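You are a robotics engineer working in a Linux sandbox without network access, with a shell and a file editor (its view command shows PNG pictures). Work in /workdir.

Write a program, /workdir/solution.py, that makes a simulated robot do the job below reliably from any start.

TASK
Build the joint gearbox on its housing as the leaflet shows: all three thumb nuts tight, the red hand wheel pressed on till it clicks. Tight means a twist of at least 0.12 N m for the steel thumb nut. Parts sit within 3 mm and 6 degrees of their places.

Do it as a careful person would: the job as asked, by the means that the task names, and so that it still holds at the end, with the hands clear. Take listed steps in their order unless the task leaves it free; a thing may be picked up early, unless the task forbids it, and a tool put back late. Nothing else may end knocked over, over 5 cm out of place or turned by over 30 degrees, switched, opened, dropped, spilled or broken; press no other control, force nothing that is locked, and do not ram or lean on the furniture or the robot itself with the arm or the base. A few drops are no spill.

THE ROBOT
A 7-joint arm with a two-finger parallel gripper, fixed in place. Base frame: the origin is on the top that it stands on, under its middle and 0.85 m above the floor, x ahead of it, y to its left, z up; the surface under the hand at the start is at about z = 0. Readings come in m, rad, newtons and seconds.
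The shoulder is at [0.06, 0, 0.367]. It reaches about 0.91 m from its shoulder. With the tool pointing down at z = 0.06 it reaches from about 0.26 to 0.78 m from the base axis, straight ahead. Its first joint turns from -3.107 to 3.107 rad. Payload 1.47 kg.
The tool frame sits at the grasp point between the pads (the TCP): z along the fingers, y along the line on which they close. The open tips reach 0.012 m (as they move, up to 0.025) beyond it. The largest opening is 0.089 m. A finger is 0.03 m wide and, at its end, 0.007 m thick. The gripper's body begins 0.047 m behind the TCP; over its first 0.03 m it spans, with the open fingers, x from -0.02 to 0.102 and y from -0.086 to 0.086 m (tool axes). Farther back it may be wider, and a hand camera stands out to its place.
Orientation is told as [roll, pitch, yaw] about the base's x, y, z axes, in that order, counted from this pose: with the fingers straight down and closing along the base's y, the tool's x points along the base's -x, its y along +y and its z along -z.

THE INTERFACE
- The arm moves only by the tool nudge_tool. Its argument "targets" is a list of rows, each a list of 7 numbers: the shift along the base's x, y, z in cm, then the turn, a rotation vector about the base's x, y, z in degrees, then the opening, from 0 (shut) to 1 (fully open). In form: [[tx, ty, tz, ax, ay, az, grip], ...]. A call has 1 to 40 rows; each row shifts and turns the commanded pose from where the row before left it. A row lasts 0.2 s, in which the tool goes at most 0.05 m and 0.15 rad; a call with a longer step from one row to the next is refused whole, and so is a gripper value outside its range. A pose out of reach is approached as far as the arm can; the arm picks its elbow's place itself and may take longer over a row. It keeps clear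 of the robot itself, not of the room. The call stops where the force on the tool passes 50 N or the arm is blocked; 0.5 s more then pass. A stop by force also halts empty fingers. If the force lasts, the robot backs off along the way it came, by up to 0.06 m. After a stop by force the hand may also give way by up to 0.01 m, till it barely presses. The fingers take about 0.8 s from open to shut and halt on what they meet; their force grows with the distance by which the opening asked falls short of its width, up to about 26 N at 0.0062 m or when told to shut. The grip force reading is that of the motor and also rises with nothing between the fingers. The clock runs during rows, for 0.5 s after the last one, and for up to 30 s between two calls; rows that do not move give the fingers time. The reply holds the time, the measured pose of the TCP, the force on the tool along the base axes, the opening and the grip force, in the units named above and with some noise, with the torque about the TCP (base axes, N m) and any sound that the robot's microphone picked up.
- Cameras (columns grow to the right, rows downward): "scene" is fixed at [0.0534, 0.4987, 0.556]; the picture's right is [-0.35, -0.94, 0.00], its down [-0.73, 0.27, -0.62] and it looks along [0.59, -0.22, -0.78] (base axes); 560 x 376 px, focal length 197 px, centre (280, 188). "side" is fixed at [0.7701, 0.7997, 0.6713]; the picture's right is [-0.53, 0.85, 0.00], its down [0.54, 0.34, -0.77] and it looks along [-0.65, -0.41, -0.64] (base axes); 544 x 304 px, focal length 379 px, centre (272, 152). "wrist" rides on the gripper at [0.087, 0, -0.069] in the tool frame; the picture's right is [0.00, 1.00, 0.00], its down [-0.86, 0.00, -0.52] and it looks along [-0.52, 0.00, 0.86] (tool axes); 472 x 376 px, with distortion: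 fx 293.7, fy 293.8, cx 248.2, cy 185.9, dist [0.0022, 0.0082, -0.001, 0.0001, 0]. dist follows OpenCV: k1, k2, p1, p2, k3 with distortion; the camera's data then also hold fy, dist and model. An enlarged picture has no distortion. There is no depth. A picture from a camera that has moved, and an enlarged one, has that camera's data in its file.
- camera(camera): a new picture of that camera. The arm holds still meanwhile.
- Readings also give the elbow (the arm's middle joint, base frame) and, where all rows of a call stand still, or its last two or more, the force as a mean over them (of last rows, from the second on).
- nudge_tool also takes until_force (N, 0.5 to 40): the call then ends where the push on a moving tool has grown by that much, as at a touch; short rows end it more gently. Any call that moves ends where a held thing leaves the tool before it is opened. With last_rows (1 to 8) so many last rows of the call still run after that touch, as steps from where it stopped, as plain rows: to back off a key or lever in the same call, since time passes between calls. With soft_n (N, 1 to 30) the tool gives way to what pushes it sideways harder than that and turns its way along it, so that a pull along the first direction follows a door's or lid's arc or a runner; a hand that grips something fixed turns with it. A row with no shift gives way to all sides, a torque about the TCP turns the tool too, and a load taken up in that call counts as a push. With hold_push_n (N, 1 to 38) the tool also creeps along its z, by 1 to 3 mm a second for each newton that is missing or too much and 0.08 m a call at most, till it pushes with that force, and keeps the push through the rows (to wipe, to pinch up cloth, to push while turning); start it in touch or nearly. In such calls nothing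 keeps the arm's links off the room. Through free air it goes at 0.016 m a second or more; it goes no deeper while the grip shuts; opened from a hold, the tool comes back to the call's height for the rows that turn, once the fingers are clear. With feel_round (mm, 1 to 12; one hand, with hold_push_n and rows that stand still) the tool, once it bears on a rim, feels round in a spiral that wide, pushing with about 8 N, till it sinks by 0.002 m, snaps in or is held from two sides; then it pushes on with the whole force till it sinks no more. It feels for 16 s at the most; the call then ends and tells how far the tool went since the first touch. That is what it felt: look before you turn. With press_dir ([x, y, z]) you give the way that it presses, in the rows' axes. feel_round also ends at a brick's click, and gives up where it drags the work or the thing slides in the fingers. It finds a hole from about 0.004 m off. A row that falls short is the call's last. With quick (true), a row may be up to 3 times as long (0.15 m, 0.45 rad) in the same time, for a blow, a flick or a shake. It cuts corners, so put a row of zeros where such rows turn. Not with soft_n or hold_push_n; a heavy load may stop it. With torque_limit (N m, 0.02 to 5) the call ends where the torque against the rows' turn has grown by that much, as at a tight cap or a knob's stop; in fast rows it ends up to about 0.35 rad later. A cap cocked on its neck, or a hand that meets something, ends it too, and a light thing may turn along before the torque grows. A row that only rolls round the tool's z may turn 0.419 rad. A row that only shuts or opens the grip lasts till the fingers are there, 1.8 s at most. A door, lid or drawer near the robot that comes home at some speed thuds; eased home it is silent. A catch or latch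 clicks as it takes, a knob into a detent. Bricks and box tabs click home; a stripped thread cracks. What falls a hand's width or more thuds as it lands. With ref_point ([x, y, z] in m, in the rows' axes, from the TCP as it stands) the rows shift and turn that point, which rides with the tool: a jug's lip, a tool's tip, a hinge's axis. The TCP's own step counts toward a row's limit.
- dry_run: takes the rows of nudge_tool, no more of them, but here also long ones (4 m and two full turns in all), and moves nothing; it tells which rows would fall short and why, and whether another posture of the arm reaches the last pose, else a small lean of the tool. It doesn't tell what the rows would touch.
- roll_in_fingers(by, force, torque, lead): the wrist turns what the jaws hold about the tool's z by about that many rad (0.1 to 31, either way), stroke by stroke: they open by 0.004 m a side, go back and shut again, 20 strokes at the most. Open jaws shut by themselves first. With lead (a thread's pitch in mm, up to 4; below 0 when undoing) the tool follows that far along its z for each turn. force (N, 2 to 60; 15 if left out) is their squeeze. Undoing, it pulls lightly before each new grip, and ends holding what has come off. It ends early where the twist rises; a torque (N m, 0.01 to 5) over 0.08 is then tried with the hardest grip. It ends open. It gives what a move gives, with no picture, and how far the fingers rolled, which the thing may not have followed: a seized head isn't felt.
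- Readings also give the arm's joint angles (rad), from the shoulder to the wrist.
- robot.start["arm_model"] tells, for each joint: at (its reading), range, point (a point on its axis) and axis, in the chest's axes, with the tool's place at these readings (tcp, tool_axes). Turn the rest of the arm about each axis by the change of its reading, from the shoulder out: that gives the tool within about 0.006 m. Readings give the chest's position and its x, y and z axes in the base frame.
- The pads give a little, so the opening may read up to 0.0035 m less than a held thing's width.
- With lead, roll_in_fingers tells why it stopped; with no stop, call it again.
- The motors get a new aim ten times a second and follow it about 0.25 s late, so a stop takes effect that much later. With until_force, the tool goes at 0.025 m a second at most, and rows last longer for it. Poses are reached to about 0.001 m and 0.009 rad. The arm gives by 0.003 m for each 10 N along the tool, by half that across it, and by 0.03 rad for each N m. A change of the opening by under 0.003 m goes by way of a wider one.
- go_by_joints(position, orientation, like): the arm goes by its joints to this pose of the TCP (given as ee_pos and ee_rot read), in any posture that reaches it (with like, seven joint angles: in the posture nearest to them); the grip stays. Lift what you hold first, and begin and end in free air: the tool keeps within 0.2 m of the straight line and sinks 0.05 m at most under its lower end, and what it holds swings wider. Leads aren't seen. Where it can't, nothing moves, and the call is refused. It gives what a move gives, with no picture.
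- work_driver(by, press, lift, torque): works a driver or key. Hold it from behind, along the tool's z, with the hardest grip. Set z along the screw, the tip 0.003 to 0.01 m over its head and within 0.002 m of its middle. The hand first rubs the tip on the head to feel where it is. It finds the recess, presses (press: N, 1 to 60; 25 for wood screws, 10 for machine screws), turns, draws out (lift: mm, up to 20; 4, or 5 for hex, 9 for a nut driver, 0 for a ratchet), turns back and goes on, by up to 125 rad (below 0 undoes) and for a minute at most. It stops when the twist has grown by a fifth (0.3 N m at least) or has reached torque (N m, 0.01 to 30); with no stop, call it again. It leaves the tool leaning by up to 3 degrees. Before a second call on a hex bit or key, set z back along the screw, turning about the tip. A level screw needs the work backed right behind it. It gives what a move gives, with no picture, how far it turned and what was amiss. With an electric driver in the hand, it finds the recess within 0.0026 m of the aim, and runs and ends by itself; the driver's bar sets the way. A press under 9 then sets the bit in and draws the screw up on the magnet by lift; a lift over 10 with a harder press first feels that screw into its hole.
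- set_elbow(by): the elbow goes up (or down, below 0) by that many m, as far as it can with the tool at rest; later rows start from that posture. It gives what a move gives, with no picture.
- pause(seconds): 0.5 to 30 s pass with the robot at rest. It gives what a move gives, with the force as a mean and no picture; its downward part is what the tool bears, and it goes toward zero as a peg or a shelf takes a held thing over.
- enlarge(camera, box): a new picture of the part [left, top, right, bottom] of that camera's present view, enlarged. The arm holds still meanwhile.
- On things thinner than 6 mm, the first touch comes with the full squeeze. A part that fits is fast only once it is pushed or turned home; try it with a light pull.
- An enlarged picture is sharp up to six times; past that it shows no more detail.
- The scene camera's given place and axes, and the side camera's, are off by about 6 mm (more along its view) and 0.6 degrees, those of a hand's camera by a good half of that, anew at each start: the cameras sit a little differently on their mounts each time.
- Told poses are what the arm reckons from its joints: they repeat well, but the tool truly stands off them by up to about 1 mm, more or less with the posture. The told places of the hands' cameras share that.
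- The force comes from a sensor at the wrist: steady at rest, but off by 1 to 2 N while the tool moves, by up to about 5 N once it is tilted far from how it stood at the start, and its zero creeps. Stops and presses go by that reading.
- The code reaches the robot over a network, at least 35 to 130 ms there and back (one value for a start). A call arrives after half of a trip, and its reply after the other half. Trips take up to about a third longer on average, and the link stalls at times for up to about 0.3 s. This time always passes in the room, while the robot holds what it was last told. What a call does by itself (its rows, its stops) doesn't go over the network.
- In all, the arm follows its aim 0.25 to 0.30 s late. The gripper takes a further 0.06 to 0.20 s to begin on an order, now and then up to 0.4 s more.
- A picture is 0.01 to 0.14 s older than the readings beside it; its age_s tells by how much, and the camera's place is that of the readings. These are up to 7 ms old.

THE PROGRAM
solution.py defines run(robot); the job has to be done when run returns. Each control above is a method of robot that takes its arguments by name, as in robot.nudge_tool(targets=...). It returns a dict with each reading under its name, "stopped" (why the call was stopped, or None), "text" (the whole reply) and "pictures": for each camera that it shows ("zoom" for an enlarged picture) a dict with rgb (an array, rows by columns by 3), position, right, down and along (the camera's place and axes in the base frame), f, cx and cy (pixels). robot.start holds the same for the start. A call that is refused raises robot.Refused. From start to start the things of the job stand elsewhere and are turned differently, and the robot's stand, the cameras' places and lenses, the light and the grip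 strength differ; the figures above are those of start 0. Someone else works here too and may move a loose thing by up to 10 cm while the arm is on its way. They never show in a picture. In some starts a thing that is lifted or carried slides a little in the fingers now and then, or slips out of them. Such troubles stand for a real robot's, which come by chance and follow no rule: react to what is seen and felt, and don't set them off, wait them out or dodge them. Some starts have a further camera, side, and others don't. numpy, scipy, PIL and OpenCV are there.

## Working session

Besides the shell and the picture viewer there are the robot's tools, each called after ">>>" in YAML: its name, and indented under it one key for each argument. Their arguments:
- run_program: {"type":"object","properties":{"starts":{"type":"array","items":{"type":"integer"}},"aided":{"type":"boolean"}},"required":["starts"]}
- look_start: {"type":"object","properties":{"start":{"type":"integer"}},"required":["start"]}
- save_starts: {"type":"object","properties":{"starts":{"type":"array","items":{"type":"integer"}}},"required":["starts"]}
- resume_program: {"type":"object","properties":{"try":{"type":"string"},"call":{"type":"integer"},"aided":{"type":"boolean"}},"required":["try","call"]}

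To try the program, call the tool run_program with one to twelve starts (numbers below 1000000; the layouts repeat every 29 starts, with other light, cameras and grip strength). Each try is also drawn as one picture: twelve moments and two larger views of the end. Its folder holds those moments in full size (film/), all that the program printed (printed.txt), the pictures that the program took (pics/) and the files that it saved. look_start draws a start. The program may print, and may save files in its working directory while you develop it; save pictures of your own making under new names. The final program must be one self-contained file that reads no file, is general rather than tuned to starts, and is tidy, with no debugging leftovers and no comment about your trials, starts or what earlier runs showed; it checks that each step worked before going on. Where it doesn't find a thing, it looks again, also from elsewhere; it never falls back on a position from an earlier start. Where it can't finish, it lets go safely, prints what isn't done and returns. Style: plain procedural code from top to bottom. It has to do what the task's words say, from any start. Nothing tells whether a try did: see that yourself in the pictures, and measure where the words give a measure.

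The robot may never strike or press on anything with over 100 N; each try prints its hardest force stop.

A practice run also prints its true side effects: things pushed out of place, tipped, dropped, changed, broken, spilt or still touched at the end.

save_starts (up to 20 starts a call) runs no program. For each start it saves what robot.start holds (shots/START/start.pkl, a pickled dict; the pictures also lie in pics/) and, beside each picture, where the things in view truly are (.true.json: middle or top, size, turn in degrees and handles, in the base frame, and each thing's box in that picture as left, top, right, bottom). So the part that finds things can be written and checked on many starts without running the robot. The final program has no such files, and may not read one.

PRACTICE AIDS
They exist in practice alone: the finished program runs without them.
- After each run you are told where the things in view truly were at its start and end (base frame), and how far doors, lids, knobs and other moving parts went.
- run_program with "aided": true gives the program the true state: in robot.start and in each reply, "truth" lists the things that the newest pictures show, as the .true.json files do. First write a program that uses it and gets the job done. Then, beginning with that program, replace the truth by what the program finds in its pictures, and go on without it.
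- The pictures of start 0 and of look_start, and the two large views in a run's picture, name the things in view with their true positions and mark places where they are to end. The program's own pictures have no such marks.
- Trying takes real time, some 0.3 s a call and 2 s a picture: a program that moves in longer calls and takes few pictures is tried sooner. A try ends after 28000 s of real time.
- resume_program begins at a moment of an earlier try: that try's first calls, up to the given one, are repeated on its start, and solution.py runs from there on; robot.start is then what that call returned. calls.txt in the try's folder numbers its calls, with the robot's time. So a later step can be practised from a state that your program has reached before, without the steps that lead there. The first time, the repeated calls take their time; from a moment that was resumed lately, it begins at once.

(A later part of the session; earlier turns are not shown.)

```bash
cd /workdir && cat dev/c_pics.py dev/d_fit.py dev/e_room.py dev/f_move.py
```

```text
# ---------------------------------------------------------------- pictures

def as_view(picture, correction=np.eye(4)):
    """A picture as a pinhole view: its pixels, the camera's pose and its lens."""
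    rgb = picture["rgb"]
    centre = np.array([picture["cx"], picture["cy"]]) - 0.5
    if picture.get("dist") is not None:
        lens = np.array([[picture["f"], 0, centre[0]], [0, picture["fy"], centre[1]], [0, 0, 1]])
        pinhole = np.array([[picture["f"], 0, centre[0]], [0, picture["f"], centre[1]], [0, 0, 1]])
        maps = cv2.initUndistortRectifyMap(lens, np.array(picture["dist"], float), None, pinhole,
                                           rgb.shape[1::-1], cv2.CV_32FC1)
        rgb = cv2.remap(rgb, *maps, cv2.INTER_CUBIC, borderMode=cv2.BORDER_REPLICATE)
    axes = turn(rotvec_of(np.column_stack([picture["right"], picture["down"], picture["along"]])))
    return {"rgb": rgb, "camera": pose(picture["position"], axes) @ correction, "f": picture["f"], "centre": centre}


def project(view, points):
    """Pixel places (column, row) and depths of points."""
    local = (np.asarray(points) - view["camera"][:3, 3]) @ view["camera"][:3, :3]
    depth = np.maximum(local[..., 2], 1e-4)
    return view["centre"] + view["f"] * local[..., :2] / depth[..., None], depth


def rays(view, pixels):
    """Directions through pixels, scaled to a depth of one."""
    flat = (np.asarray(pixels) - view["centre"]) / view["f"]
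    return np.concatenate([flat, np.ones_like(flat[..., :1])], -1) @ view["camera"][:3, :3].T


def on_level(view, pixels, height):
    eye, ray = view["camera"][:3, 3], rays(view, pixels)
    return eye + ray * ((height - eye[2]) / np.minimum(ray[..., 2:], -1e-6))


def in_picture(view, pixels, border=0):
    return ((pixels >= border) & (pixels <= np.array(view["rgb"].shape[1::-1]) - 1 - border)).all(-1)


def sample(image, pixels):
    """The image's values at a two-dimensional array of pixel places."""
    pixels = np.clip(pixels, -1e4, 1e4).astype(np.float32)
    return cv2.remap(image, pixels[..., 0], pixels[..., 1], cv2.INTER_LINEAR, borderMode=cv2.BORDER_REPLICATE)


def log_colours(rgb):
    return np.log(rgb.astype(np.float32) + 8)


def spot_board(view):
    """The rough pose of the board, by its wood and the housing in its middle, and how well that matches."""
    step = 5 * MM
    places = grid(np.arange(-0.9, 1.3, step), np.arange(-1.2, 1.2, step), [0.025])[:, :, 0]
    pixels = project(view, places)[0]
    seen = in_picture(view, pixels)
    colours = sample(log_colours(view["rgb"]), pixels)
    warmth = colours[..., 0] - colours[..., 2]
    warmth = np.clip(warmth - np.median(warmth[seen]), -0.3, 0.35) * seen
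    light = (colours[..., 0] - np.median(colours[seen][:, 0])) * seen

    def likeness(image, template, floor):
        template = (template - template.mean()) / template.std() / template.size
        spread = cv2.blur(image * image, template.shape) - cv2.blur(image, template.shape) ** 2
        return cv2.filter2D(image, -1, template.astype(np.float32)) / np.sqrt(np.abs(spread) + floor ** 2)

    best = (-1, None)
    offsets = np.arange(-72, 73) * step
    for angle in np.arange(0, 180, 3) * DEG:
        local = np.abs(grid(offsets, offsets, [0])[:, :, 0] @ turn(Z * angle))
        board = (local[..., :2] < BOARD_HALF).all(-1) * 1.0
        plate = (local[..., :2] < PLATE_HALF).all(-1) * 1.0
        floor = (np.linalg.norm(local, axis=-1) < FLOOR_RADIUS) * 1.0
        score = (likeness(warmth, board - 2 * plate + floor, 0.03)
                 + likeness(light, (floor - plate)[53:-53, 53:-53], 0.1)) / 2
        spot = np.unravel_index(score.argmax(), score.shape)
        if score[spot] > best[0]:
            best = (score[spot], pose(places[spot] * [1, 1, 0], turn(Z * angle)))
    return best


# ---------------------------------------------------------------- fitting outlines to pictures

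def line(start, end, count):
    """Points along a straight edge, each with the edge's direction."""
    points = np.linspace(start, end, count)
    return np.hstack([points, np.tile(unit(points[-1] - points[0]), (count, 1))])


def behind_rounds(rounds, points, eye):
    """Which points are hidden from the eye by upright cylinders (x, y, radius, bottom, top)."""
    x, y, radius, bottom, top = (np.asarray(rounds) + [0, 0, -0.1 * MM, 0.1 * MM, -0.1 * MM]).T[:, :, None]
    ray = eye - points + 1e-9
    dx, dy = points[:, 0] - x, points[:, 1] - y
    flat = ray[:, 0] ** 2 + ray[:, 1] ** 2
    middle = -(dx * ray[:, 0] + dy * ray[:, 1]) / flat
    half = np.sqrt(np.maximum(middle ** 2 - (dx ** 2 + dy ** 2 - radius ** 2) / flat, 0))
    ends = np.sort([(bottom - points[:, 2]) / ray[:, 2], (top - points[:, 2]) / ray[:, 2]], axis=0)
    return (np.minimum(middle + half, ends[1]) > np.maximum(np.maximum(middle - half, ends[0]), 0)).any(0)


def behind_boxes(boxes, frame, points, eye):
    """Which points are hidden from the eye by boxes (lowest corner, highest corner) given in a frame."""
    points, eye = apply(inverse(frame), points), apply(inverse(frame), eye)
    ends = (np.asarray(boxes)[:, :, None] - points) / (eye - points + 1e-9)
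    return (np.minimum(ends.max(1).min(-1), 0.8) > np.maximum(ends.min(1).max(-1), 0.002)).any(0)


def rim(x, y, radius, height, count):
    """Points round a rim, each with the rim's direction. The disc's rim is lobed."""
    angles = around(count)
    if radius == DISC_RADIUS:
        radius = (radius + np.cos(8 * np.outer(angles, [1, 2, 3])) @ DISC_LOBES)[:, None]
    points = radius * radial(angles) + [x, y, height]
    return np.hstack([points, unit(np.roll(points, -1, 0) - np.roll(points, 1, 0))])


def outline(shape, eye):
    """The edges of a shape that show from the eye, all in the shape's frame."""
    edges = []
    for x, y, radius, bottom, top in shape["rounds"]:
        count = int(np.clip(radius * 5000, 16, 128))
        for height, facing in ((bottom, eye[2] < bottom), (top, eye[2] > top)):
            edge = rim(x, y, radius, height, count)
            edges.append(edge[facing | ((np.cross(edge[:, 3:], Z) * (eye - edge[:, :3])).sum(1) > 0)])
        away = np.hypot(eye[0] - x, eye[1] - y)
        if away > 1.2 * radius and radius != DISC_RADIUS:
            sides = np.arctan2(eye[1] - y, eye[0] - x) + np.arccos(radius / away) * np.array([1, -1])
            count = 2 + int((top - bottom) * 800 * away / np.linalg.norm(eye))
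            for side in radius * radial(sides) + [x, y, 0]:
                edges.append(line(side + Z * (bottom + MM), side + Z * (top - MM), count))
    for x, y, radius, height in shape["mouths"]:
        edges.append(rim(x, y, radius, height, int(np.clip(radius * 5000, 20, 96))))
    edges = np.vstack(edges)
    return edges[~behind_rounds(shape["rounds"], edges[:, :3], eye)]


def edge_pixels(view, frame, edges):
    """Where a frame's edges fall in a view: their points, pixels, normals in the picture and depths."""
    points = apply(frame, edges[:, :3])
    pixels, depth = project(view, points)
    along = unit(project(view, apply(frame, edges[:, :3] + 1e-5 * edges[:, 3:]))[0] - pixels)
    keep = in_picture(view, pixels, 3)
    return points[keep], pixels[keep], (along[:, ::-1] * [1, -1])[keep], depth[keep]


def nearest_edges(view, pixels, normals, reach):
    """How many pixels along each normal the likeliest edge lies, and how sure that edge is (0 to 1)."""
    if "tones" not in view:
        view["tones"] = np.sqrt(cv2.GaussianBlur(view["rgb"].astype(np.float32), (0, 0), 0.7) + 4)
    steps = np.arange(-np.ceil(reach) - 1, np.ceil(reach) + 1.1, 0.5)
    places = pixels[:, None] + steps[:, None] * normals[:, None]
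    sideways = normals[:, None, ::-1] * [1, -1]
    profile = sum(sample(view["tones"], places + k * sideways) for k in (-1.5, 0, 1.5)) / 3
    slope = np.linalg.norm(np.gradient(profile, 0.5, axis=1), axis=2)
    before, here, after = slope[:, :-2], slope[:, 1:-1], slope[:, 2:]
    merit = np.sqrt(here) * np.exp(-0.7 * (steps[1:-1] / reach) ** 2) * ((here >= before) & (here > after))
    best = np.arange(len(pixels)), merit.argmax(1)
    fine = (before - after)[best] / np.minimum((before + after - 2 * here)[best], -1e-6) / 4
    sure = np.clip((here[best] - 0.12) / 0.4, 0, 1) * (merit[best] > 0)
    return steps[1:-1][best[1]] + np.clip(fine, -0.5, 0.5), sure


def fit(edges_of, frame, views, reaches, slack, slack_axes=np.eye(3), pivot=(0, 0, 0)):
    """Moves a frame till its edges lie on those in the views. Returns it and the share of its edges that are met.

    The search narrows through the reaches. Slack is how far the frame may be expected to shift along, and to turn
    about, each of the slack axes."""
    first = frame
    weights = np.kron(np.eye(2), slack_axes.T) / np.array(slack)[:, None]
    met = []
    for reach in reaches:
        middle = apply(frame, pivot)
        rates, misses, trust, limits, met = [], [], [], [], []
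        for view in views:
            points, pixels, normals, depth = edge_pixels(view, frame, edges_of(frame, view))
            if len(points) < 5:
                continue
            pixel = depth.mean() / view["f"]
            offset, sure = nearest_edges(view, pixels, normals, max(reach / pixel, 2))
            lean = ((pixels - view["centre"]) * normals).sum(1) / view["f"]
            across = np.column_stack([normals, -lean]) @ view["camera"][:3, :3].T
            rates.append(np.hstack([across, np.cross(points - middle, across)]))
            misses.append(offset * depth / view["f"])
            trust.append(sure)
            limits.append(np.full(len(points), max(reach / 3, 0.7 * pixel)))
            met.append(np.sqrt(sure) * np.exp(-(misses[-1] / max(0.6 * MM, 1.5 * pixel)) ** 2))
        if not rates:
            return frame, 0.0
        rates, misses, trust, limits = (np.concatenate(v) for v in (rates, misses, trust, limits))
        strayed = np.r_[middle - apply(first, pivot), rotvec_of(frame[:3, :3] @ first[:3, :3].T)]
        step = np.zeros(6)
        for widen in (3, 1.5, 1, 1):
            weight = trust / (1 + ((misses - rates @ step) / (widen * limits)) ** 2) ** 2 / (0.4 * MM) ** 2
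            step = np.linalg.solve(rates.T * weight @ rates + weights.T @ weights,
                                   rates.T @ (weight * misses) - weights.T @ weights @ strayed)
        frame = pose(middle + step[:3], turn(step[3:])) @ shifted(frame, -middle)
    met = np.concatenate(met)
    return frame, float(met.sum() / max(len(met), 25))




# ---------------------------------------------------------------- room for the arm

def fingertip(width):
    """How far the fingertips reach beyond the TCP at an opening."""
    return np.sqrt(0.055 ** 2 - (0.035465 - (FULL_OPENING - width) / 2) ** 2) - 0.030039


def hand_boxes(width):
    """Boxes round what the hand camera sees of the hand, in the tool frame."""
    tip, half = fingertip(width) / MM, width / 2 / MM
    boxes = [[(-17, half - 0.5, tip - 20), (17, half + 9, tip + 1)], [(-17, half - 0.5, -60), (17, half + 16, tip - 15)],
             [(-17, 0, -90), (17, half + 45, tip - 38)]]
    return np.sort(np.vstack([boxes, np.array(boxes) * [1, -1, 1]]), axis=1) * MM


def hand_balls(width):
    """The hand as balls (x, y, z, radius) in the tool frame, with a margin on all but the fingers."""
    tip, half = fingertip(width) / MM, width / 2 / MM
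    side = [(x, half + out, tip, 0) for x in np.linspace(15, -15, 9) for out in (0, 3.5, 7)]
    side += [(x, half + out, tip - up, 0) for up in (3, 6, 9, 12, 15, 18, 22, 27)
             for x in range(-16, 17, 4 if up in (9, 22) else 32) for out in ((0, 3.5, 7) if up < 20 else (0, 7, 15))]
    side += [(x, half + out, tip - up, 10) for x in (-7, 7) for out, up in ((11, 35), (11, 48), (24, 48), (28, 62))]
    side += [(0, (half + 28) * (1 - share) + 38 * share, (tip - 62) * (1 - share) - 100 * share, 19)
             for share in (0.15, 0.5, 0.85)]
    side += [(0, y, z, 25) for y in (9, 28) for z in (-67, -85)]
    side += [(x, 20, z, 30) for x in (-14, 14) for z in (-100, -125, -150)]
    side += [(x, 5, z, 18) for x in (60, 80, 96) for z in (-73, -90)]
    middle = [(-38, 0, -96, 26), (60, 0, -115, 26)] + [(0, 0, z, 50) for z in (-185, -215, -245, -275)]
    return np.vstack([side, np.array(side) * [1, -1, 1, 1], middle]) * MM


def distance_outside(*excesses):
    """The signed distance to a solid, from how far a point lies beyond it in each of its directions."""
    return np.sqrt(sum(np.maximum(excess, 0) ** 2 for excess in excesses)) + np.minimum(reduce(np.maximum, excesses), 0)


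def gap_to_boxes(boxes, points):
    points = np.ascontiguousarray(points.T)
    return reduce(np.minimum, (distance_outside(*np.maximum(low[:, None] - points, points - high[:, None]))
                               for low, high in boxes))


def gap_to_rounds(rounds, points):
    east, north, up = np.ascontiguousarray(points.T)
    return reduce(np.minimum, (distance_outside(np.sqrt((east - x) ** 2 + (north - y) ** 2) - radius,
                                                np.maximum(bottom - up, up - top))
                               for x, y, radius, bottom, top in rounds))


def gap_to_stand(points):
    return np.minimum(gap_to_boxes(STAND_BOXES, points), gap_to_rounds(STAND_ROUNDS, points))


def solid_of(kind):
    return SHAPES[kind].get("solid", SHAPES[kind]["rounds"])


def gap_to_part(part, points):
    return gap_to_rounds(solid_of(part["kind"]), apply(inverse(part["pose"]), points))


def gap_to_ground(points):
    return np.minimum(points[:, 2], gap_to_boxes(BOARD_BOXES, apply(inverse(world["board"]), points)))


@lru_cache(None)
def rim_points(kind):
    return np.vstack([rim(x, y, radius, z, 16 if radius < 0.02 else 48)[:, :3]
                      for x, y, radius, *ends in SHAPES[kind]["rounds"] for z in ends])


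def gaps(balls, without=None):
    """How far balls (x, y, z, radius) are from everything known. Gaps of over 2 cm are not told apart."""
    points, radii = balls.reshape(-1, 4)[:, :3], balls.reshape(-1, 4)[:, 3]
    cells = (apply(inverse(world["map"]), points) - MAP_CORNER) / MAP_CELL
    result = ndimage.map_coordinates(world["free"], cells.T, order=1, mode="nearest")
    near = np.flatnonzero(np.abs(points[:, 1]) - radii < 0.24)
    result[near] = np.minimum(result[near], gap_to_stand(points[near]))
    near = np.flatnonzero(points[:, 2] - radii < 0.05)
    result[near] = np.minimum(result[near], gap_to_ground(points[near]))
    low = np.flatnonzero(points[:, 2] - radii < 0.14)
    least, most = (np.ascontiguousarray(points[low].T) + sign * (radii[low] + 0.02) for sign in (-1, 1))
    all_least, all_most = least.min(1, initial=9), most.max(1, initial=-9)
    for thing in world["fixed"] + world["parts"]:
        rims = apply(thing["pose"], rim_points(thing["kind"]))
        first, last = rims.min(0), rims.max(0)
        if thing is not without and thing is not arm["held"] and (first < all_most).all() and (last > all_least).all():
            near = low[((first[:, None] < most) & (last[:, None] > least)).all(0)]
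            result[near] = np.minimum(result[near], gap_to_part(thing, points[near]))
    return np.minimum(result - radii, 0.02).reshape(balls.shape[:-1])


def carried(balls, tools):
    """Balls given in the tool frame, for each of the tool poses."""
    points = balls[:, :3] @ tools[:, :3, :3].transpose(0, 2, 1) + tools[:, None, :3, 3]
    return np.concatenate([points, np.broadcast_to(balls[:, 3:], (*points.shape[:2], 1))], -1)


def forearm_room(joints):
    points = forward(joints)[1]
    places = np.linspace(points[:, 3], points[:, 5], 8, axis=1)[:, 2:]
    return gaps(np.concatenate([places, np.full((*places.shape[:2], 1), 0.075)], -1)).min(1)


def room(joints):
    """The smallest gap left round the forearm, the hand and what it holds, for each posture."""
    balls = hand_balls(arm["width"])
    if arm["held"]:
        balls = np.vstack([balls, np.pad(apply(arm["hold"], rim_points(arm["held"]["kind"])), ((0, 0), (0, 1)))])
    return np.minimum(gaps(carried(balls, forward(joints)[0])).min(1), forearm_room(joints))


# ---------------------------------------------------------------- moving

def note(reply):
    """Keeps the readings of a reply."""
    arm["tool"] = pose(reply["ee_pos"], Rotation.from_euler("xyz", reply["ee_rot"]).as_matrix() @ TOOL_DOWN)
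    arm["joints"] = np.array(reply["joint angles"])
    arm["width"] = reply["grip_width"]
    arm["twist"] = reply["torque"][2]
    arm["sounds"] += [row for row in reply["text"].splitlines() if row.startswith("heard")]
    arm["aim"] = arm["tool"]
    arm["force"] = np.array(reply.get("mean force", reply["ft_force"]))  # DEV
    if "heard" in reply["text"]: log("  HEARD", arm["sounds"][-1:])  # DEV
    return reply


def is_at(tool, tolerance=5 * MM):
    return distance(arm["tool"], tool) < tolerance and np.linalg.norm(twist_between(arm["tool"], tool)) < 0.1


def send(aims, **options):
    """Moves the tool from pose to pose, a row for each. Tells whether it ran through without a stop."""
    opening = float(np.clip(arm["opening"] / FULL_OPENING, 0, 1))
    for first in range(0, len(aims), 40):
        stops = [arm["aim"], *aims[first:first + 40]]
        rows = [np.r_[100 * (b - a)[:3, 3], twist_between(a, b) / DEG, opening].round(7).tolist()
                for a, b in zip(stops, stops[1:])]
        reply = note(arm["robot"].nudge_tool(targets=rows, **options))
        if "hold_push_n" in options or reply["stopped"] or not is_at(stops[-1], 2 * MM): log("  send", options, "err", (arm["tool"] - stops[-1])[:3, 3] * 1e3, "F", arm["force"], "w %.1f" % (arm["width"] * 1e3), extra(reply))  # DEV
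        if reply["stopped"]:
            if "left the tool" in reply["stopped"]:
                note(arm["robot"].pause(seconds=0.6))
            return False
        if "hold_push_n" not in options and is_at(stops[-1]):
            arm["aim"] = stops[-1]
    return True


def glide(goal, speed=0.15, rest=0, **options):
    """Moves the tool along a straight line, then stands still for so many rows. Tells whether nothing stopped it."""
    start = arm["aim"]
    shift, twist = (goal - start)[:3, 3], twist_between(start, goal)
    count = int(max(np.linalg.norm(shift) / (ROW_TIME * speed), np.linalg.norm(twist) / 0.12)) + 1
    aims = [pose(start[:3, 3] + share * shift, turn(share * twist) @ start[:3, :3])
            for share in np.minimum(np.arange(1, count + rest + 1) / count, 1)]
    through = send(aims, **options)
    if not through and "until_force" in options:
        arm["aim"] = pose(start[:3, 3] + unit(shift) * (unit(shift) @ (arm["tool"] - start)[:3, 3]), goal[:3, :3])
    return through


def stand_still():
    glide(arm["aim"])


def set_fingers(opening, rest=0):
    arm["opening"] = opening
    glide(arm["aim"], rest=rest)


def swing_by_joints(joints, tool):
    """Lets the robot go to a posture. Tells whether nothing stopped it."""
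    try:
        reply = note(arm["robot"].go_by_joints(
            position=tool[:3, 3].tolist(), like=joints.tolist(),
            orientation=Rotation.from_matrix(tool[:3, :3] @ TOOL_DOWN).as_euler("xyz").tolist()))
    except arm["robot"].Refused:
        log("  refused", sys.exc_info()[1], arm["joints"], joints)  # DEV
        return True
    if reply["stopped"] or np.abs(arm["joints"] - joints).max() > 0.25: log("  swing", arm["joints"], joints, extra(reply))  # DEV
    if not reply["stopped"] and is_at(tool):
        arm["aim"] = tool
    return not reply["stopped"]


def swing_by_rows(joints, tool):
    """Leads the tool gently along the way that the joints take to a posture. Tells whether nothing stopped it."""
    fine = forward(np.linspace(arm["joints"], joints, 21))[0]
    pace = max(max(distance(a, b) / 0.035, np.linalg.norm(twist_between(a, b)) / 0.12) for a, b in zip(fine, fine[1:]))
    through = send([*forward(np.linspace(arm["joints"], joints, int(20 * pace) + 3))[0][1:-1], tool])
    if np.abs(arm["joints"] - joints).max() > 0.6: log("  rows", arm["joints"], joints)  # DEV
    return through


def swing(joints, tool=None):
    """Goes to a posture. Tells whether the tool got there."""
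    tool = forward(joints)[0][0] if tool is None else tool
    first, second = (swing_by_rows, swing_by_joints) if arm["held"] else (swing_by_joints, swing_by_rows)
    return first(joints, tool) and (is_at(tool) or second(joints, tool)) and is_at(tool)


def travel(tool, joints):
    """Takes the tool to a pose on a free way. Tells whether it got there."""
    start = arm["joints"]
    middle = radial((start[0] + joints[0]) / 2)
    between = pose(arm["shoulder"] * [1, 1, 0] + 0.38 * middle,
                   turn(Z * ((start[0] + joints[0] - start[6] - joints[6]) / 2 + np.pi)) @ TOOL_DOWN)
    ways = [[]]
    for rise in (0.04, 0.10, 0.20):
        found, reached = postures([shifted(arm["tool"], Z * rise), shifted(between, Z * (0.12 + rise)),
                                   shifted(tool, Z * rise)])
        ways += [list(found[use]) for use in ([0], [2], [1], [0, 2], [0, 1], [1, 2], [0, 1, 2]) if reached[use].all()]
    best = (-np.inf, None)
    for way in ways:
        stops = [start, *way, joints]
        path = np.vstack([np.linspace(a, b, 2 + int(np.abs(b - a).max() / 0.025)) for a, b in zip(stops, stops[1:])])
        left = room(path)
        places = forward(path)[0][:, :3, 3]
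        wanted = np.minimum(0.015, np.min([left[end] + 0.2 * np.linalg.norm(places - places[end], axis=1)
                                           for end in (0, -1)], 0))
        best = max(best, ((left - wanted).min(), way), key=lambda entry: entry[0])
        if best[0] > -MM:
            break
    if best[0] < -MM: log("  tight way %.1f" % (best[0] * 1e3), len(best[1]))  # DEV
    return best[0] > -8 * MM and all(swing(stop) for stop in best[1]) and swing(joints, tool)
```

```bash
cd /workdir && cat dev/g_look.py dev/k_survey.py dev/z_dev.py; cat lg.sh dev/env.py
```

```text
# ---------------------------------------------------------------- taking pictures

def hand_view(picture):
    view = as_view(picture, arm["correction"])
    view.update(tool=arm["tool"], width=arm["width"])
    return view


def lens_pixels(points):
    """Where points fall in the hand camera's present picture, and their depths."""
    return project({**arm["lens"], "camera": arm["tool"] @ arm["mount"] @ arm["correction"]}, points)


def enlarged(corner, times):
    """The enlarged view of the part of the hand camera's picture that begins at a corner."""
    size = np.array(arm["lens"]["rgb"].shape[1::-1])
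    corner = np.clip(corner, 0, size - size / times)
    box = np.r_[corner, np.minimum(corner + size / times, size)]
    return hand_view(arm["robot"].enlarge(camera="wrist", box=box.tolist())["pictures"]["zoom"])


def close_up(point, span):
    """A view of so many metres round a point."""
    size = np.array(arm["lens"]["rgb"].shape[1::-1])
    pixel, depth = lens_pixels(point)
    times = np.clip(size[1] * depth / (span * arm["lens"]["f"]), 1.02, 6)
    return enlarged(pixel - size / times / 2, times)


def sharp_view(points, times=3):
    """The hand camera's whole view, filled with enlarged pictures where it shows any of the points."""
    view = hand_view(arm["robot"].camera(camera="wrist")["pictures"]["wrist"])
    size = np.array(view["rgb"].shape[1::-1])
    pixels = lens_pixels(points)[0]
    pixels = pixels[in_picture(view, pixels)]
    sharp = {**view, "rgb": cv2.resize(view["rgb"], None, fx=times, fy=times, interpolation=cv2.INTER_CUBIC),
             "f": view["f"] * times, "centre": (view["centre"] + 0.5) * times - 0.5, "plain": view}
    tile = size / times - 1
    cells, counts = np.unique((pixels - pixels.min(0)) // tile, axis=0, return_counts=True)
    for cell in cells[counts > 0.12 * counts.max()]:
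        part = enlarged(pixels.min(0) + cell * tile, times)
        scale = sharp["f"] / part["f"]
        warp = np.column_stack([np.eye(2) * scale, sharp["centre"] - part["centre"] * scale])
        below = cv2.warpAffine(sharp["rgb"], warp, part["rgb"].shape[1::-1], None, cv2.WARP_INVERSE_MAP,
                               cv2.BORDER_REPLICATE)
        exposure = cv2.blur(below + 1.0, (61, 61)) / cv2.blur(part["rgb"] + 1.0, (61, 61))
        cv2.warpAffine(np.minimum(part["rgb"] * exposure, 255).astype(np.uint8), warp, (size * times).tolist(),
                       sharp["rgb"], cv2.INTER_CUBIC, cv2.BORDER_TRANSPARENT)
    return sharp


def viewpoints(eyes, directions, wrist=None):
    """Takes the hand camera to one eye after the other, looking along the directions, and yields at each."""
    eyes = np.asarray(eyes)
    outward = (eyes - arm["shoulder"]) * [1, 1, 0]
    eyes = eyes - outward + unit(outward) * np.clip(np.linalg.norm(outward, axis=1, keepdims=True), 0.3, 0.68)
    tools = np.array([pose(eye, turn_onto(-Z, direction) @ turn(Z * roll) @ TOOL_DOWN) @ inverse(arm["mount"])
                      for roll in around(24) for eye, direction in zip(eyes, np.broadcast_to(directions, eyes.shape))])
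    joints, good = postures(tools)
    good &= (room(joints) > 0.008) & (joints[:, 3] < 2.85)
    cost = 100 * ~good + 4 * tools[:, 2, 2] + 0.1 * np.abs(joints - arm["joints"]).sum(1)
    if wrist is not None:
        cost += 10 * np.abs(joints[:, 6] - wrist)
    roll = cost.reshape(24, -1).sum(1).argmin()
    for k in roll * len(eyes) + np.arange(len(eyes)):
        if good[k] and travel(tools[k], joints[k]):
            stand_still()
            yield


def finger_edges(width):
    """The edges of the fingers that the hand camera sees against the background, in the tool frame."""
    tip, edges = fingertip(width) / MM - 0.15 * (width - 0.02) / 0.07, []
    for side in (-1, 1):
        pad, back = side * width / 2 / MM, side * (width / 2 / MM + 6.89)
        edges += [line([9, pad, tip - 0.89], [-9, pad, tip - 0.89], 14),
                  line([-14.3, pad, tip - 8], [-14.3, pad, tip - 34], 14),
                  line([16.07, back, tip - 6], [16.07, back, tip - 15], 12),
                  line([14.5, pad + side * 2.8, tip - 0.31], [14.5, pad + side * 5.2, tip - 0.31], 8)]
    return np.vstack(edges) * [MM, MM, MM, 1, 1, 1]


def calibrate_camera():
    """Finds how the hand camera truly sits on its mount, from where it sees the fingers. Tells how well they fit."""
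    arm["correction"], views = np.eye(4), []
    for opening in np.array([0.25, 0.6, 1]) * FULL_OPENING:
        set_fingers(opening, rest=4)
        for side in (-1, 1):
            view = close_up(apply(arm["tool"], [0, side * (opening / 2 + 2 * MM), fingertip(opening) - 11 * MM]), 0.05)
            views.append({**view, "camera": arm["mount"]})

    def edges_of(_, view):
        return finger_edges(view["width"])

    tries = [fit(edges_of, pose(shift * MM), views, np.array([2.5, 1.5, 1]) * MM, [5 * MM] * 3 + [0.1 * DEG] * 3)
             for shift in grid([-3, 0, 3], [-3, 0, 3], [-5, 0, 5]).reshape(-1, 3) @ arm["mount"][:3, :3].T]
    fingers, score = fit(edges_of, max(tries, key=lambda entry: entry[1])[0], views,
                         np.array([1, 0.6, 0.4, 0.3, 0.3]) * MM, [5 * MM] * 3 + [1 * DEG] * 3)
    arm["correction"] = inverse(arm["mount"]) @ inverse(fingers) @ arm["mount"]
    return score


# ---------------------------------------------------------------- looking round

def true_up_camera():
    """Trims the camera's tilt till the housing shows in the same place however the wrist is rolled."""
    middle, rates, places = apply(world["board"], Z * FLOOR_TOP), [], []
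    housing, tips = shifted(world["board"], Z * FLOOR_TOP), pose(Z * 0.01)
    for wrist in (2.2, 0.2, -1.8):
        for _ in viewpoints([middle * [1, 1, 0] + Z * EYE_HEIGHT], -Z, wrist):
            view = close_up(middle, 0.19)
            housing, score = max((fit(edges_for("housing"), housing @ spun(quarter), [view],
                                      np.array([14, 10, 6, 3, 2, 1, 0.7]) * MM, [0.02, 0.02, 1e-6, 1e-6, 1e-6, 0.1])
                                  for quarter in around(4)), key=lambda entry: entry[1])
            log("true up %.2f" % score, housing[:3, 3] * 1e3)  # DEV
            if score > 0.5:
                ray = housing[:3, 3] - apply(arm["tool"], tips[:3, 3])
                moves = np.cross(view["camera"][:3, :2].T, ray)
                rates.append(np.hstack([np.eye(2), -(moves - ray * moves[:, 2:] / ray[2])[:, :2].T]))
                places.append(housing[:2, 3])
    if len(rates) == 3:
        tilt = np.linalg.lstsq(np.vstack(rates), np.concatenate(places), rcond=None)[0][2:]
        log("tilt", tilt / DEG, "left", (np.vstack(rates) @ np.linalg.lstsq(np.vstack(rates), np.concatenate(places), rcond=None)[0] - np.concatenate(places)) * 1e3)  # DEV
        trim = tips @ pose(axes=turn(arm["mount"][:3, :2] @ tilt)) @ inverse(tips)
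        arm["correction"] = inverse(arm["mount"]) @ trim @ arm["mount"] @ arm["correction"]


def survey():
    """Finds the board, the housing, the parts and the things round them. Tells whether the board was found."""
    robot = arm["robot"]
    board = max((spot_board(as_view(robot.camera(camera=name)["pictures"][name]))
                 for name in robot.start["pictures"] if name != "wrist"), key=lambda entry: entry[0])[1]
    if board[:3, 0] @ board[:3, 3] < 0:
        board = board @ spun(np.pi)
    world.update(board=board, map=board, fixed=[], parts=[],
                 free=np.broadcast_to(np.arange(MAP_CELLS[2]) * MAP_CELL - UNSEEN_HEIGHT, (1, 1, MAP_CELLS[2])))
    glide(shifted(arm["tool"], Z * max(0, UNSEEN_HEIGHT + 0.06 - arm["tool"][2, 3])))
    for _ in viewpoints(apply(board, [(0, y, EYE_HEIGHT) for y in (0.2, 0.1, -0.1)]), -Z, 1.8):
        score = calibrate_camera()
        log("calib %.2f" % score, arm["correction"][:3, 3] * 1e3, rotvec_of(arm["correction"][:3, :3]) / DEG)  # DEV
        if score > 0.85:
            break
    true_up_camera()
    places = apply(board, grid(np.arange(-0.22, 0.22, 3 * MM), np.arange(-0.4, 0.4, 3 * MM), np.arange(5, 51, 5) * MM))
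    eyes = [(0.07 * (-1) ** k, y, EYE_HEIGHT) for k, y in enumerate([-0.26, -0.26, -0.14, -0.05, 0.05, 0.14, 0.28, 0.28])]
    views = [sharp_view(places[::6, ::6, 3].reshape(-1, 3)) for _ in viewpoints(apply(board, eyes), -Z)]
    triples = [[view["plain"] for view in views[first:first + 3]] for first in (1, 3, 5)]
    for target in np.array([(-0.25, 0.25, 0.08), (0.05, 0.45, 0.08), (0.3, 0.15, 0.08), (0.3, -0.15, 0.08), (0.05, -0.45, 0.08)]):
        eye = target * [0.1, 0.45, 0] + [0.1 * (target[1] < 0), 0, EYE_HEIGHT + 0.02]
        eyes = eye + 0.06 * radial(around(3)) @ turn_onto(-Z, target - eye).T
        triples.append([hand_view(arm["robot"].camera(camera="wrist")["pictures"]["wrist"])
                        for _ in viewpoints(apply(board, eyes), board[:3, :3] @ unit(target - eye))])
    pickle.dump(dict(board=board, mount=arm["mount"], corr=arm["correction"], sharp=[pack(v) for v in views], out=[[pack(v) for v in t] for t in triples[3:]]), open("survey.pkl", "wb"))  # DEV
    if fit_board(views) < 0.45:
        return False
    world["cloud"] = solid_cloud(triples)
    spot_parts(views, places, COUNTS)
    build_map()
    np.save("cloud.npy", world["cloud"])  # DEV
    log("found", [(p["kind"], round(float(p["score"]), 2), (middle_of(p) * 1e3).round().astype(int).tolist(), int(angle_between(p["pose"][:3, 2], Z) / DEG)) for p in world["parts"]])  # DEV
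    for part in world["parts"]:
        part["pose"] = grounded(part["kind"], part["pose"])
    return True


def grounded(kind, frame):
    """A part's pose, set onto the table or the board if it is all but there."""
    lowest = apply(frame, rim_points(kind))[:, 2].min()
    drop = min(np.array([0, *BOARD_BOXES[:, 1, 2]]) - lowest, key=abs)
    return shifted(frame, Z * drop) if abs(drop) < 4 * MM else frame


def look_for(kind, place, radius):
    """Looks from several sides for missing parts of a kind round a place. Tells whether any was found."""
    place = place * [1, 1, 0]
    steps = np.arange(-radius, radius, 3 * MM)
    places = grid(steps, steps, np.arange(5, 86, 5) * MM) + place
    above = np.clip(apply(inverse(world["board"]), place), [-0.2, -0.3, 0], [0.08, 0.3, 0]) + Z * (0.27 + radius)
    eyes = apply(world["board"], above + 0.085 * radial(around(4) + np.pi / 4))
    views = [sharp_view(places[::4, ::4, 3].reshape(-1, 3))
             for _ in viewpoints(eyes, unit(place - apply(world["board"], above)))]
    known = len(world["parts"])
    if len(views) > 1:
        spot_parts(views, places, {kind: COUNTS[kind] - len(built(kind) + loose(kind))})
    for part in world["parts"][known:]:
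        part["pose"] = grounded(kind, part["pose"])
    if len(other_things(0.018)) < len(world["cloud"]):
        build_map()
    log("LOOKED for", kind, place, radius, len(views), [(round(float(p["score"]), 2), (middle_of(p) * 1e3).round(), int(angle_between(p["pose"][:3, 2], Z) / DEG)) for p in world["parts"][known:]])  # DEV
    pickle.dump((kind, place, radius, [pack(v) for v in views]), open("look%04d.pkl" % arm["robot"].n, "wb"))  # DEV
    return len(world["parts"]) > known


def search(kind):
    """Looks over the whole board and round it for missing parts of a kind. Tells whether any was found."""
    places = [(0, 0.25), (0, 0), (0, -0.25), (-0.25, 0.2), (0.25, 0.15), (0.25, -0.2), (0.05, -0.5), (-0.3, -0.1)]
    return any(look_for(kind, apply(world["board"], [x, y, 0]), 0.17) for x, y in places)


def find_again(part, radius=0.13):
    """Replaces a part that is not as it was thought to be by what can be found of it."""
    world["parts"] = [other for other in world["parts"] if other is not part]
    if look_for(part["kind"], middle_of(part), radius):
        world["parts"][-1]["detours"] = part.get("detours", 0)


import os, sys  # DEV
T0 = time.time()  # DEV
def log(*a):  # DEV
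    np.set_printoptions(suppress=True, precision=2, linewidth=250)  # DEV
    with open('log.txt', 'a') as f: print('%d|%d' % (getattr(arm['robot'], 'n', 0), time.time() - T0), *a, file=f)  # DEV
def extra(r):  # DEV
    known = ('clock', 'ee_pos', 'ee_rot', 'ft_force', 'torque:', 'grip_width', 'grip_force', 'joint angles', 'elbow', 'chest', 'mean force')  # DEV
    return ' / '.join(l for l in r['text'].splitlines() if l.strip() and not l.startswith(known))[:420]  # DEV
def pack(v):  # DEV
    v = {k: x for k, x in v.items() if k != 'tones'}  # DEV
    v['rgb'] = cv2.imencode('.png', v['rgb'])[1]  # DEV
    if 'plain' in v: v['plain'] = pack(v['plain'])  # DEV
    return v  # DEV
def snap(tag, v, items):  # DEV
    im = cv2.resize(np.ascontiguousarray(v['rgb'][..., ::-1]), None, fx=1.5, fy=1.5, interpolation=cv2.INTER_CUBIC)  # DEV
    for (e, f), col in zip(items, [(0, 255, 0), (255, 0, 255), (255, 255, 0)] * 9):  # DEV
        for p in (edge_pixels(v, f, e(f, v))[1] + .5) * 1.5 - .5: cv2.circle(im, (int(p[0] * 8), int(p[1] * 8)), 6, col, -1, cv2.LINE_AA, 3)  # DEV
    name = 's%04d_%s' % (getattr(arm['robot'], 'n', 0), tag)  # DEV
    cv2.imwrite(name + '.jpg', im)  # DEV
    with open('snaps.pkl', 'ab') as f: pickle.dump((name, pack(v), [f for _, f in items]), f)  # DEV
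def keep_state(tag):  # DEV
    with open('states.pkl', 'ab') as f: pickle.dump((getattr(arm['robot'], 'n', 0), tag, {k: v for k, v in world.items() if k not in ('free', 'cloud', 'tried')}, {k: v for k, v in arm.items() if k not in ('robot', 'lens')}), f)  # DEV
class Counting:  # DEV
    def __init__(s, r): s.r, s.n, s.start, s.Refused = r, 0, r.start, r.Refused  # DEV
    def __getattr__(s, k):  # DEV
        s.n += 1  # DEV
        return getattr(s.r, k)  # DEV
_work_on = work_on  # DEV
def work_on(kind):  # DEV
    import traceback  # DEV
    try: _work_on(kind)  # DEV
    except Exception:  # DEV
        log('EXCEPTION', traceback.format_exc()[-1500:])  # DEV
        if os.environ.get('STRICT'): raise  # DEV
        if holding(): set_down(arm['held'], upright_tilts(arm['held']['kind']))  # DEV
#!/bin/bash
sed -E "s/joints allow a turn about the tool's z of: \[[^]]*\]( \/ )?//; s/the force on the tool changed by as much as was asked; the commanded pose now lies on the row's line, as far along as the tool got/TOUCH/; s/ +/ /g; s/'//g" "$@"
import sys,os,pickle,json,time,glob
sys.path[:0]=['/workdir','/workdir/dev']
import solution as S
from solution import *
np.set_printoptions(suppress=True,linewidth=200,precision=3)
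def unpack(v):
    v=dict(v); v['rgb']=cv2.imdecode(v['rgb'],1)
    if 'plain' in v: v['plain']=unpack(v['plain'])
    return v
def load(n):
    D=pickle.load(open(sorted(glob.glob(f'/workdir/runs/*_start{n}/survey.pkl'))[-1],'rb'))
    for k in('sharp','own'): D[k]=[unpack(v) for v in D.get(k,[])]
    D['out']=[[unpack(v) for v in t] for t in D['out']]
    st=pickle.load(open(f'/workdir/shots/{n%29}/start.pkl','rb'))
    arm.update(model=st['arm_model'],chest=np.array(st['chest position']),held=None,width=FULL_OPENING,mount=D['mount'],correction=D['corr'],joints=np.array(st['joint angles']),lens=as_view(st['pictures']['wrist']))
    return D
def truth(n):
    T={}
    for c in('scene','side','wrist'):
        for t in json.load(open(f'/workdir/shots/{n%29}/pics/000_{c}.true.json'))['things']: T[tuple(t['centre'])]=t
    return list(T.values())
def bgr(v): return np.ascontiguousarray(v['rgb'][...,::-1])
def tile(ims,cols):
    h=max(i.shape[0] for i in ims); w=max(i.shape[1] for i in ims); M=np.zeros(((len(ims)+cols-1)//cols*h,cols*w,3),np.uint8)
    for k,i in enumerate(ims): M[k//cols*h:k//cols*h+i.shape[0],k%cols*w:k%cols*w+i.shape[1]]=i if i.ndim==3 else i[...,None]
    return M
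def show(im,name='t'): cv2.imwrite(f'/workdir/pics/{name}.png',im)
def draw(v,kind,frame,sc=2,col=(0,255,0)):
    im=cv2.resize(bgr(v),None,fx=sc,fy=sc,interpolation=cv2.INTER_CUBIC)
    for p in (edge_pixels(v,frame,edges_for(kind)(frame,v))[1]+.5)*sc-.5: cv2.circle(im,(int(p[0]*8),int(p[1]*8)),4,col,-1,cv2.LINE_AA,3)
    return im
KEY={'shaft':'shaft','bearing':'bearing','roller':'roller','disc':'disc','ring':'cover ring','flange':'flange','nut':'nut','wheel':'wheel'}
def match(p,T):
    c=[(np.linalg.norm(middle_of(p)-t['centre'])*1e3,t['tilt'],t['yaw']) for t in T if KEY[p['kind']] in t['name']]
    return min(c) if c and min(c)[0]<15 else None
def prep(n):
    D=load(n); B=D['board']; world.clear(); world.update(board=B,map=B,fixed=[],parts=[],doubts=[]); D['hs']=fit_board(D['sharp']); B=world['board']
    return D
def cloud(n,D):
    f=f'/workdir/dev/cache/cloud{n}.npy'
    if not os.path.exists(f):
        t=time.time(); P=[v['plain'] for v in D['sharp']]; np.save(f,solid_cloud([P[k:k+3] for k in (0,2,4)]+D['out'])); print('cloud',time.time()-t)
    world['cloud']=np.load(f)
def stream(f):
    out=[]
    with open(f,'rb') as h:
        while True:
            try: out.append(pickle.load(h))
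            except EOFError: return out
def snaps(run): return [(n,unpack(v),fr) for n,v,fr in stream(f'/workdir/runs/{run}/snaps.pkl')]
def state(run,call=0,mapped=False):
    st=stream(f'/workdir/runs/{run}/states.pkl'); n,tag,w,a=([s for s in st if s[0]<=call] or st[:1])[-1]
    world.clear(); world.update(w); arm.update(a); arm['lens']=as_view(pickle.load(open('/workdir/shots/0/start.pkl','rb'))['pictures']['wrist'])
    if mapped: world['cloud']=np.load(f'/workdir/runs/{run}/cloud.npy'); build_map()
    return n,tag
```

```bash
cd /workdir && cat dev/j_plan.py
```

```text
# ---------------------------------------------------------------- where the parts go

def built(*kinds):
    return [part for part in world["parts"] if part["built"] and part["kind"] in (kinds or COUNTS)]


def loose(*kinds):
    return [part for part in world["parts"] if not part["built"] and part["kind"] in (kinds or COUNTS)]


def free_seats(kind):
    """Where parts of a kind have yet to go, as the parts under them stand; the seat nearest to the robot first."""
    housing, under = world["housing"], {part["kind"]: part["pose"] for part in built()}
    if kind in ("roller", "nut"):
        seats = [housing @ pose([x * MM, y * MM, 0]) for x, y in (PINS if kind == "roller" else STUDS)]
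    elif kind == "bearing":
        seats = [under["shaft"] @ pose(X * CAM)]
    elif kind == "disc":
        seats = [pose(under["bearing"][:3, 3], housing[:3, :3])]
    elif kind == "flange":  # a little towards the disc, so that its legs clear the rims of the holes
        seats = [pose((0.85 * under["shaft"] + 0.15 * under["disc"])[:3, 3], under["disc"][:3, :3])]
    else:
        seats = [under["shaft"] if kind == "wheel" else housing]
    seats = [pose([*seat[:2, 3], housing[2, 3] + HEIGHTS[kind][2] * MM]) @ spun(heading(seat)) for seat in seats]
    seats = [seat for seat in seats if all(distance(seat, part["pose"]) > 0.01 for part in built(kind))]
    return sorted(seats, key=lambda seat: np.linalg.norm(seat[:3, 3] - arm["shoulder"]))


def seat_for(part):
    """The free seat that is nearest to a part, turned as much like it as its shape allows."""
    seat = min(free_seats(part["kind"]), key=lambda seat: distance(seat, part["pose"]))
    step = REPEATS.get(part["kind"], 1e-6)
    return seat @ spun(step * np.round(heading(inverse(seat) @ part["pose"]) / step))


def on_seat(part, height=None):
    """Whether a part is on its pin or shaft, at most so far over its seat; or else as far as it may be let go."""
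    off = inverse(seat_for(part)) @ part["pose"]
    height = max(release_heights(part["kind"])) + 2.5 * MM if height is None else height
    return (-2.5 * MM < off[2, 3] < height and np.hypot(*off[:2, 3]) < 2.5 * MM
            and angle_between(off[:3, 2], Z) < np.clip(height / radius_of(part["kind"]), 1.5 * DEG, 12 * DEG))


def release_heights(kind):
    """The heights over its seat at which a part may be let go. A roller also slides down its pin by itself."""
    return [(HEIGHTS[kind][1] - HEIGHTS[kind][2]) * MM] + [19 * MM] * (kind == "roller")


def release_poses(part):
    kind = part["kind"]
    if on_seat(part):
        return np.array([shifted(seat_for(part), Z * release_heights(kind)[0])])
    return np.array([shifted(seat, Z * height) @ spun(spin) for height in release_heights(kind)
                     for seat in free_seats(kind) for spin in np.arange(0, 359 * DEG, REPEATS.get(kind, 15 * DEG))])


def rise_of(kind):
    """How far over the place where it is let go a part is clear of what it goes onto."""
    return (HEIGHTS[kind][0] - HEIGHTS[kind][1] + 11) * MM


# ---------------------------------------------------------------- planning how to take and place a part

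def crowding(gap):
    """The cost of a gap round the hand: nothing from 3 mm on, and endless where the hand would touch."""
    return np.where(gap < 0, np.inf, 4 * np.clip(1 - gap / (3 * MM), 0, 1) ** 2)


def way_up(tools):
    """The steepest direction along the pads of each tool pose."""
    return unit(Z - tools[..., :3, 1] * tools[..., 2, 1, None])


def pose_costs(tools, backs, opening, without=None):
    """What speaks against each tool pose and the straight way back from it, and the posture at the end of that way."""
    costs, joints = np.zeros(len(tools)), np.zeros((len(tools), 7))
    backs, balls = np.broadcast_to(backs, (len(tools), 3)), hand_balls(opening)
    few = balls[(np.abs(balls[:, 0]) == balls[0, 0]) & (balls[:, 2] == balls[0, 2]) | (balls[:, 3] > 20 * MM)]
    for share, some, solve in ((0, few, False), (0, balls[::5], True), (0, balls, False), (0.2, balls[::2], False),
                               (0.55, balls[::2], False), (1, balls[::2], True)):
        live = np.flatnonzero(costs < np.inf)
        if not len(live):
            break
        moved = tools[live]
        moved[:, :3, 3] += share * backs[live]
        costs[live] = np.maximum(costs[live], crowding(gaps(carried(some, moved), without).min(1)))
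        live, moved = live[costs[live] < np.inf], moved[costs[live] < np.inf]
        if solve and len(live):
            found, good = postures(moved)
            good &= (forearm_room(found) > 0) & ((share == 0) | (np.abs(found - joints[live]).max(1) < 0.7))
            costs[live[~good]], joints[live] = np.inf, found
    awkward = [np.abs(joints[:, 6]) - 2.3, 2 * (0.4 - np.abs(joints[:, 5])), 8 * (joints[:, 3] - 2.85)]
    return costs + np.clip(awkward, 0, None).sum(0), joints


@lru_cache(None)
def holds_on(offset, width, bottom, top):
    """The tool poses, in a part's frame, that bring the pads onto a grip, and what speaks against each."""
    lean, aside, depth = grid(around(48), np.arange(-8, 9) * 1.6 * MM, np.arange(-4, 9) * 1.2 * MM).reshape(-1, 3).T
    middles = np.column_stack([aside, 0 * aside, fingertip(width) - depth])
    tools = np.tile(np.eye(4), (len(lean), 1, 1))
    tools[:, :3, :3] = turn(np.outer(lean, Y)) @ TOOL_DOWN
    tools[:, :3, 3] = [0, offset, (bottom + top) / 2] - np.einsum("nij,nj->ni", tools[:, :3, :3], middles)
    side = middles[:, None] + np.linspace(-0.5, 0.5, 41)[:, None] * (top - bottom) * tools[:, None, 2, :3]
    inset = np.minimum(PAD_HALF - np.abs(side[..., 0]), fingertip(width) - PAD_SETBACK - side[..., 2])
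    covered = (inset > 0).mean(1)
    enough = np.minimum(covered * max(1, (top - bottom) / (7 * MM)), 1)
    costs = (3 * (1 - enough) + 0.4 * (1 - covered) + 3 * (1 - inset.max(1) / (3.5 * MM)).clip(0)
             + 30 * np.abs(aside) + 2 * (width > 0.06))
    good = (enough > 0.5) & (inset.max(1) > 1.5 * MM)
    return tools[good], costs[good]


def ways_round(frames, grip, surcharge=0.0):
    """The ways (tool pose, width, cost) to take a grip from above, for each of the frames that it is given in."""
    holds, costs = holds_on(*grip)
    ways = np.zeros((len(frames), len(holds)), [("tool", float, (4, 4)), ("width", float), ("cost", float)])
    ways["tool"], ways["width"] = np.asarray(frames)[:, None] @ holds, grip[1]
    slant, askew = np.arccos(np.clip(-ways["tool"][..., 2, 2], -1, 1)), np.abs(ways["tool"][..., 2, 1])
    ways["cost"] = costs + 0.6 * slant + 3 * askew + surcharge
    return ways[(slant < STEEPEST) & (askew < 0.45)]


def exact_ways(part):
    """The ways to take a part across its axis, so that it keeps its pose in the fingers."""
    frame = part["pose"]
    level = (world["board"][:3, 1] if abs(frame[2, 2]) > 0.99 else np.cross(Z, frame[:3, 2])) @ frame[:3, :3]
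    frames = [frame @ spun(angle) for angle in np.arctan2(-level[0], level[1]) + around(24)]
    return np.concatenate([ways_round(frames, tuple(grip)) for grip in SHAPES[part["kind"]]["grips"]])


def rough_ways(part):
    """The ways to take a part by its middle from any side, in which it may swivel as the fingers close."""
    rims, ways = apply(part["pose"], rim_points(part["kind"])), []
    for angle in heading(world["board"]) + around(24):
        frame = pose(middle_of(part), turn(Z * angle))
        across = apply(inverse(frame), rims)[:, 1]
        skew = abs(np.sin(2 * angle_between(frame[:3, 1], part["pose"][:3, 2])))
        ways.append(ways_round([frame @ pose(Y * (across.min() + across.max()) / 2)],
                               (0, round(np.ptp(across), 3), -MM, MM), 0.7 + 0.7 * skew))
    return np.concatenate(ways)


def best_goal(part, hold, width, goals, rise, start):
    """The goal that a part held in this way is best brought to, the first ones by choice: cost, pose, posture above."""
    best = (np.inf, None, None)
    for first in range(0, len(goals), 72):
        some = goals[first:first + 72]
        if first / len(goals) + 0.3 < best[0]:
            costs, joints = pose_costs(some @ inverse(hold), Z * rise, width + PLAY, part)
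            costs += 0.03 * np.abs(joints - start).sum(1) + (first + np.arange(len(some))) // 24 * 24 / len(goals)
            if costs.min() < best[0]:
                best = (costs.min(), some[costs.argmin()], joints[costs.argmin()])
    return best


def upright_tilts(kind):
    return 0, SETTLING_TILTS.get(kind, 0) * DEG


def resting_tilt(lean, tilts):
    """The tilt, within a range, at which to set down a part whose axis leans by so much from the fingers'."""
    return np.clip(lean - 60 * DEG, *tilts)


def best_way(part, ways, play, goals_for, rise, tilts=(0, 0)):
    """The best of the ways to take a part that lets it reach one of the goals for its hold; its cost may be endless."""
    lean = np.arccos(np.clip(-ways["tool"][:, :3, 2] @ part["pose"][:3, 2], -1, 1))
    slant = np.abs(lean - resting_tilt(lean, tilts))
    ways = ways.copy()
    ways["cost"] += 0.6 * slant + 0.5 * slant ** 2
    for failed in world["failed ways"]:
        ways["cost"] += 2 * np.exp(-((ways["tool"] - failed)[:, :3] ** 2 * [4, 4, 4, 2000]).sum((1, 2)))
    ways = ways[slant < STEEPEST]
    ways = ways[np.argsort(ways["cost"])]
    best, tried, hits = {"cost": np.inf}, set(), 0
    for batch in np.split(ways, np.cumsum(np.minimum(50 * 2 ** np.arange(40), 3000))):
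        if not len(batch) or batch["cost"][0] + 0.4 > best["cost"] or hits > 10:
            break
        joints = np.zeros((len(batch), 7))
        for width in np.unique(batch["width"]):
            alike = batch["width"] == width
            tools = batch["tool"][alike]
            costs, joints[alike] = pose_costs(tools, HOVER * way_up(tools), width + play)
            batch["cost"][alike] += costs + 0.03 * np.abs(joints[alike] - arm["joints"]).sum(1)
        enough = hits + 3
        for k in np.argsort(batch["cost"]):
            tool, width, cost = batch[k]
            if cost + 0.2 >= best["cost"] or hits == enough:
                break
            hold = inverse(tool) @ part["pose"]
            likeness = (width, *hold[:3, 0 if part["kind"] in REPEATS else 2:].round(4).ravel())
            if likeness not in tried:
                tried.add(likeness)
                cost += best_goal(part, hold, width, goals_for(hold), rise, joints[k])[0]
                hits += cost < np.inf
                if cost < best["cost"]:
                    best = {"cost": cost, "tool": tool, "hold": hold, "width": width, "joints": joints[k],
                            "opening": width + max(play, 3 * MM)}
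    return best


def free_spots(part):
    """A few places on open ground within easy reach where a part can be set down, the best first."""
    spots = apply(world["board"], grid(np.arange(-0.19, 0.11, 0.01), np.arange(-0.3, 0.301, 0.01), [0]).reshape(-1, 3))
    spots[:, 2] = level_under(spots)
    size = max(radius_of(part["kind"]), height_of(part["kind"]) / 2)
    spots = spots[(level_under(spots[:, None] + (size + 0.012) * radial(around(8))) == spots[:, 2:]).all(1)]
    radii = np.linspace(0, size + 0.05, 14)
    probes = spots[:, None, None] + radii[:, None, None] * radial(around(24)) + Z * 4 * MM
    blocked = gaps(np.pad(probes, ((0, 0),) * 3 + ((0, 1),)), part) < 3.9 * MM
    open_radius = np.cumprod(~blocked.any(2), 1).mean(1) * radii[-1]
    reach = np.linalg.norm((spots - arm["shoulder"])[:, :2], axis=1)
    merit = (open_radius + spots[:, 2] - 0.2 * (np.abs(reach - 0.46) - 0.09).clip(0)
             - 0.02 * np.linalg.norm(spots - part["pose"][:3, 3], axis=1))
    merit[open_radius < size + 0.012] = -np.inf
    chosen = []
    while len(chosen) < 6 and merit.max() > -np.inf:
        chosen.append(spots[merit.argmax()])
        merit[np.linalg.norm(spots - chosen[-1], axis=1) < 0.07] = -np.inf
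    return chosen


def resting_poses(kind, hold, spots, tilts):
    """The poses in which a part held in this way touches down on the spots, tilted within a range."""
    hanging = TOOL_DOWN @ hold[:3, :3]
    lean = angle_between(hanging[:, 2], Z)
    axis = unit(np.cross(hanging[:, 2], Z) + 1e-9 * Y)
    frame = pose(axes=turn(axis * (lean - resting_tilt(lean, tilts))) @ hanging) @ pose(-Z * height_of(kind) / 2)
    frame = shifted(frame, -Z * apply(frame, rim_points(kind))[:, 2].min())
    turned = [spun(angle) @ frame for angle in around(24)]
    return np.array([shifted(frame, spot) for spot in spots for frame in turned])


def plan_move(part, plays, seating=True):
    """The best way to take a part to its seat or, at a surcharge, to open ground, upright or on its side; or None."""
    kind, ways, best = part["kind"], exact_ways(part), {"cost": np.inf}
    detour = 3 + 4 * part.get("detours", 0)
    options = [(0, None)] * seating + [(detour, upright_tilts(kind))] + [(detour + 1.5, LYING)] * (kind not in FLAT)
    for tighter, play in enumerate(plays):
        for surcharge, tilts in options:
            surcharge += 2 * tighter
            if best["cost"] < surcharge + 1:
                break
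            if tilts is None:
                goals = release_poses(part)
                way = best_way(part, ways, play, lambda hold: goals, rise_of(kind))
            else:
                spots = free_spots(part)
                more = np.concatenate([ways, rough_ways(part)]) if tilts == LYING and kind != "shaft" else ways
                way = best_way(part, more, play, lambda hold: resting_poses(kind, hold, spots, tilts), HOVER, tilts)
            if way["cost"] + surcharge < best["cost"]:
                best = {**way, "cost": way["cost"] + surcharge, "tilts": tilts}
    return best if best["cost"] < np.inf else None


def plan_next(kind):
    """The part to take next for a step, and the way to take it: one of its kind, or else one that is in their way."""
    parts = sorted(loose(kind), key=lambda part: distance(part["pose"], world["housing"]) - 0.1 * part["pose"][2, 2])
    middles = np.array([middle_of(part) for part in parts])
    others = [other for other in loose() if other["kind"] != kind and gap_to_part(other, middles).min() < 0.04]
    for plays in ([PLAY, PLAY / 2], [0.8 * MM]):
        for part in parts + others:
            way = plan_move(part, plays, part["kind"] == kind)
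            if way:
                return part, way
    return None, None
```

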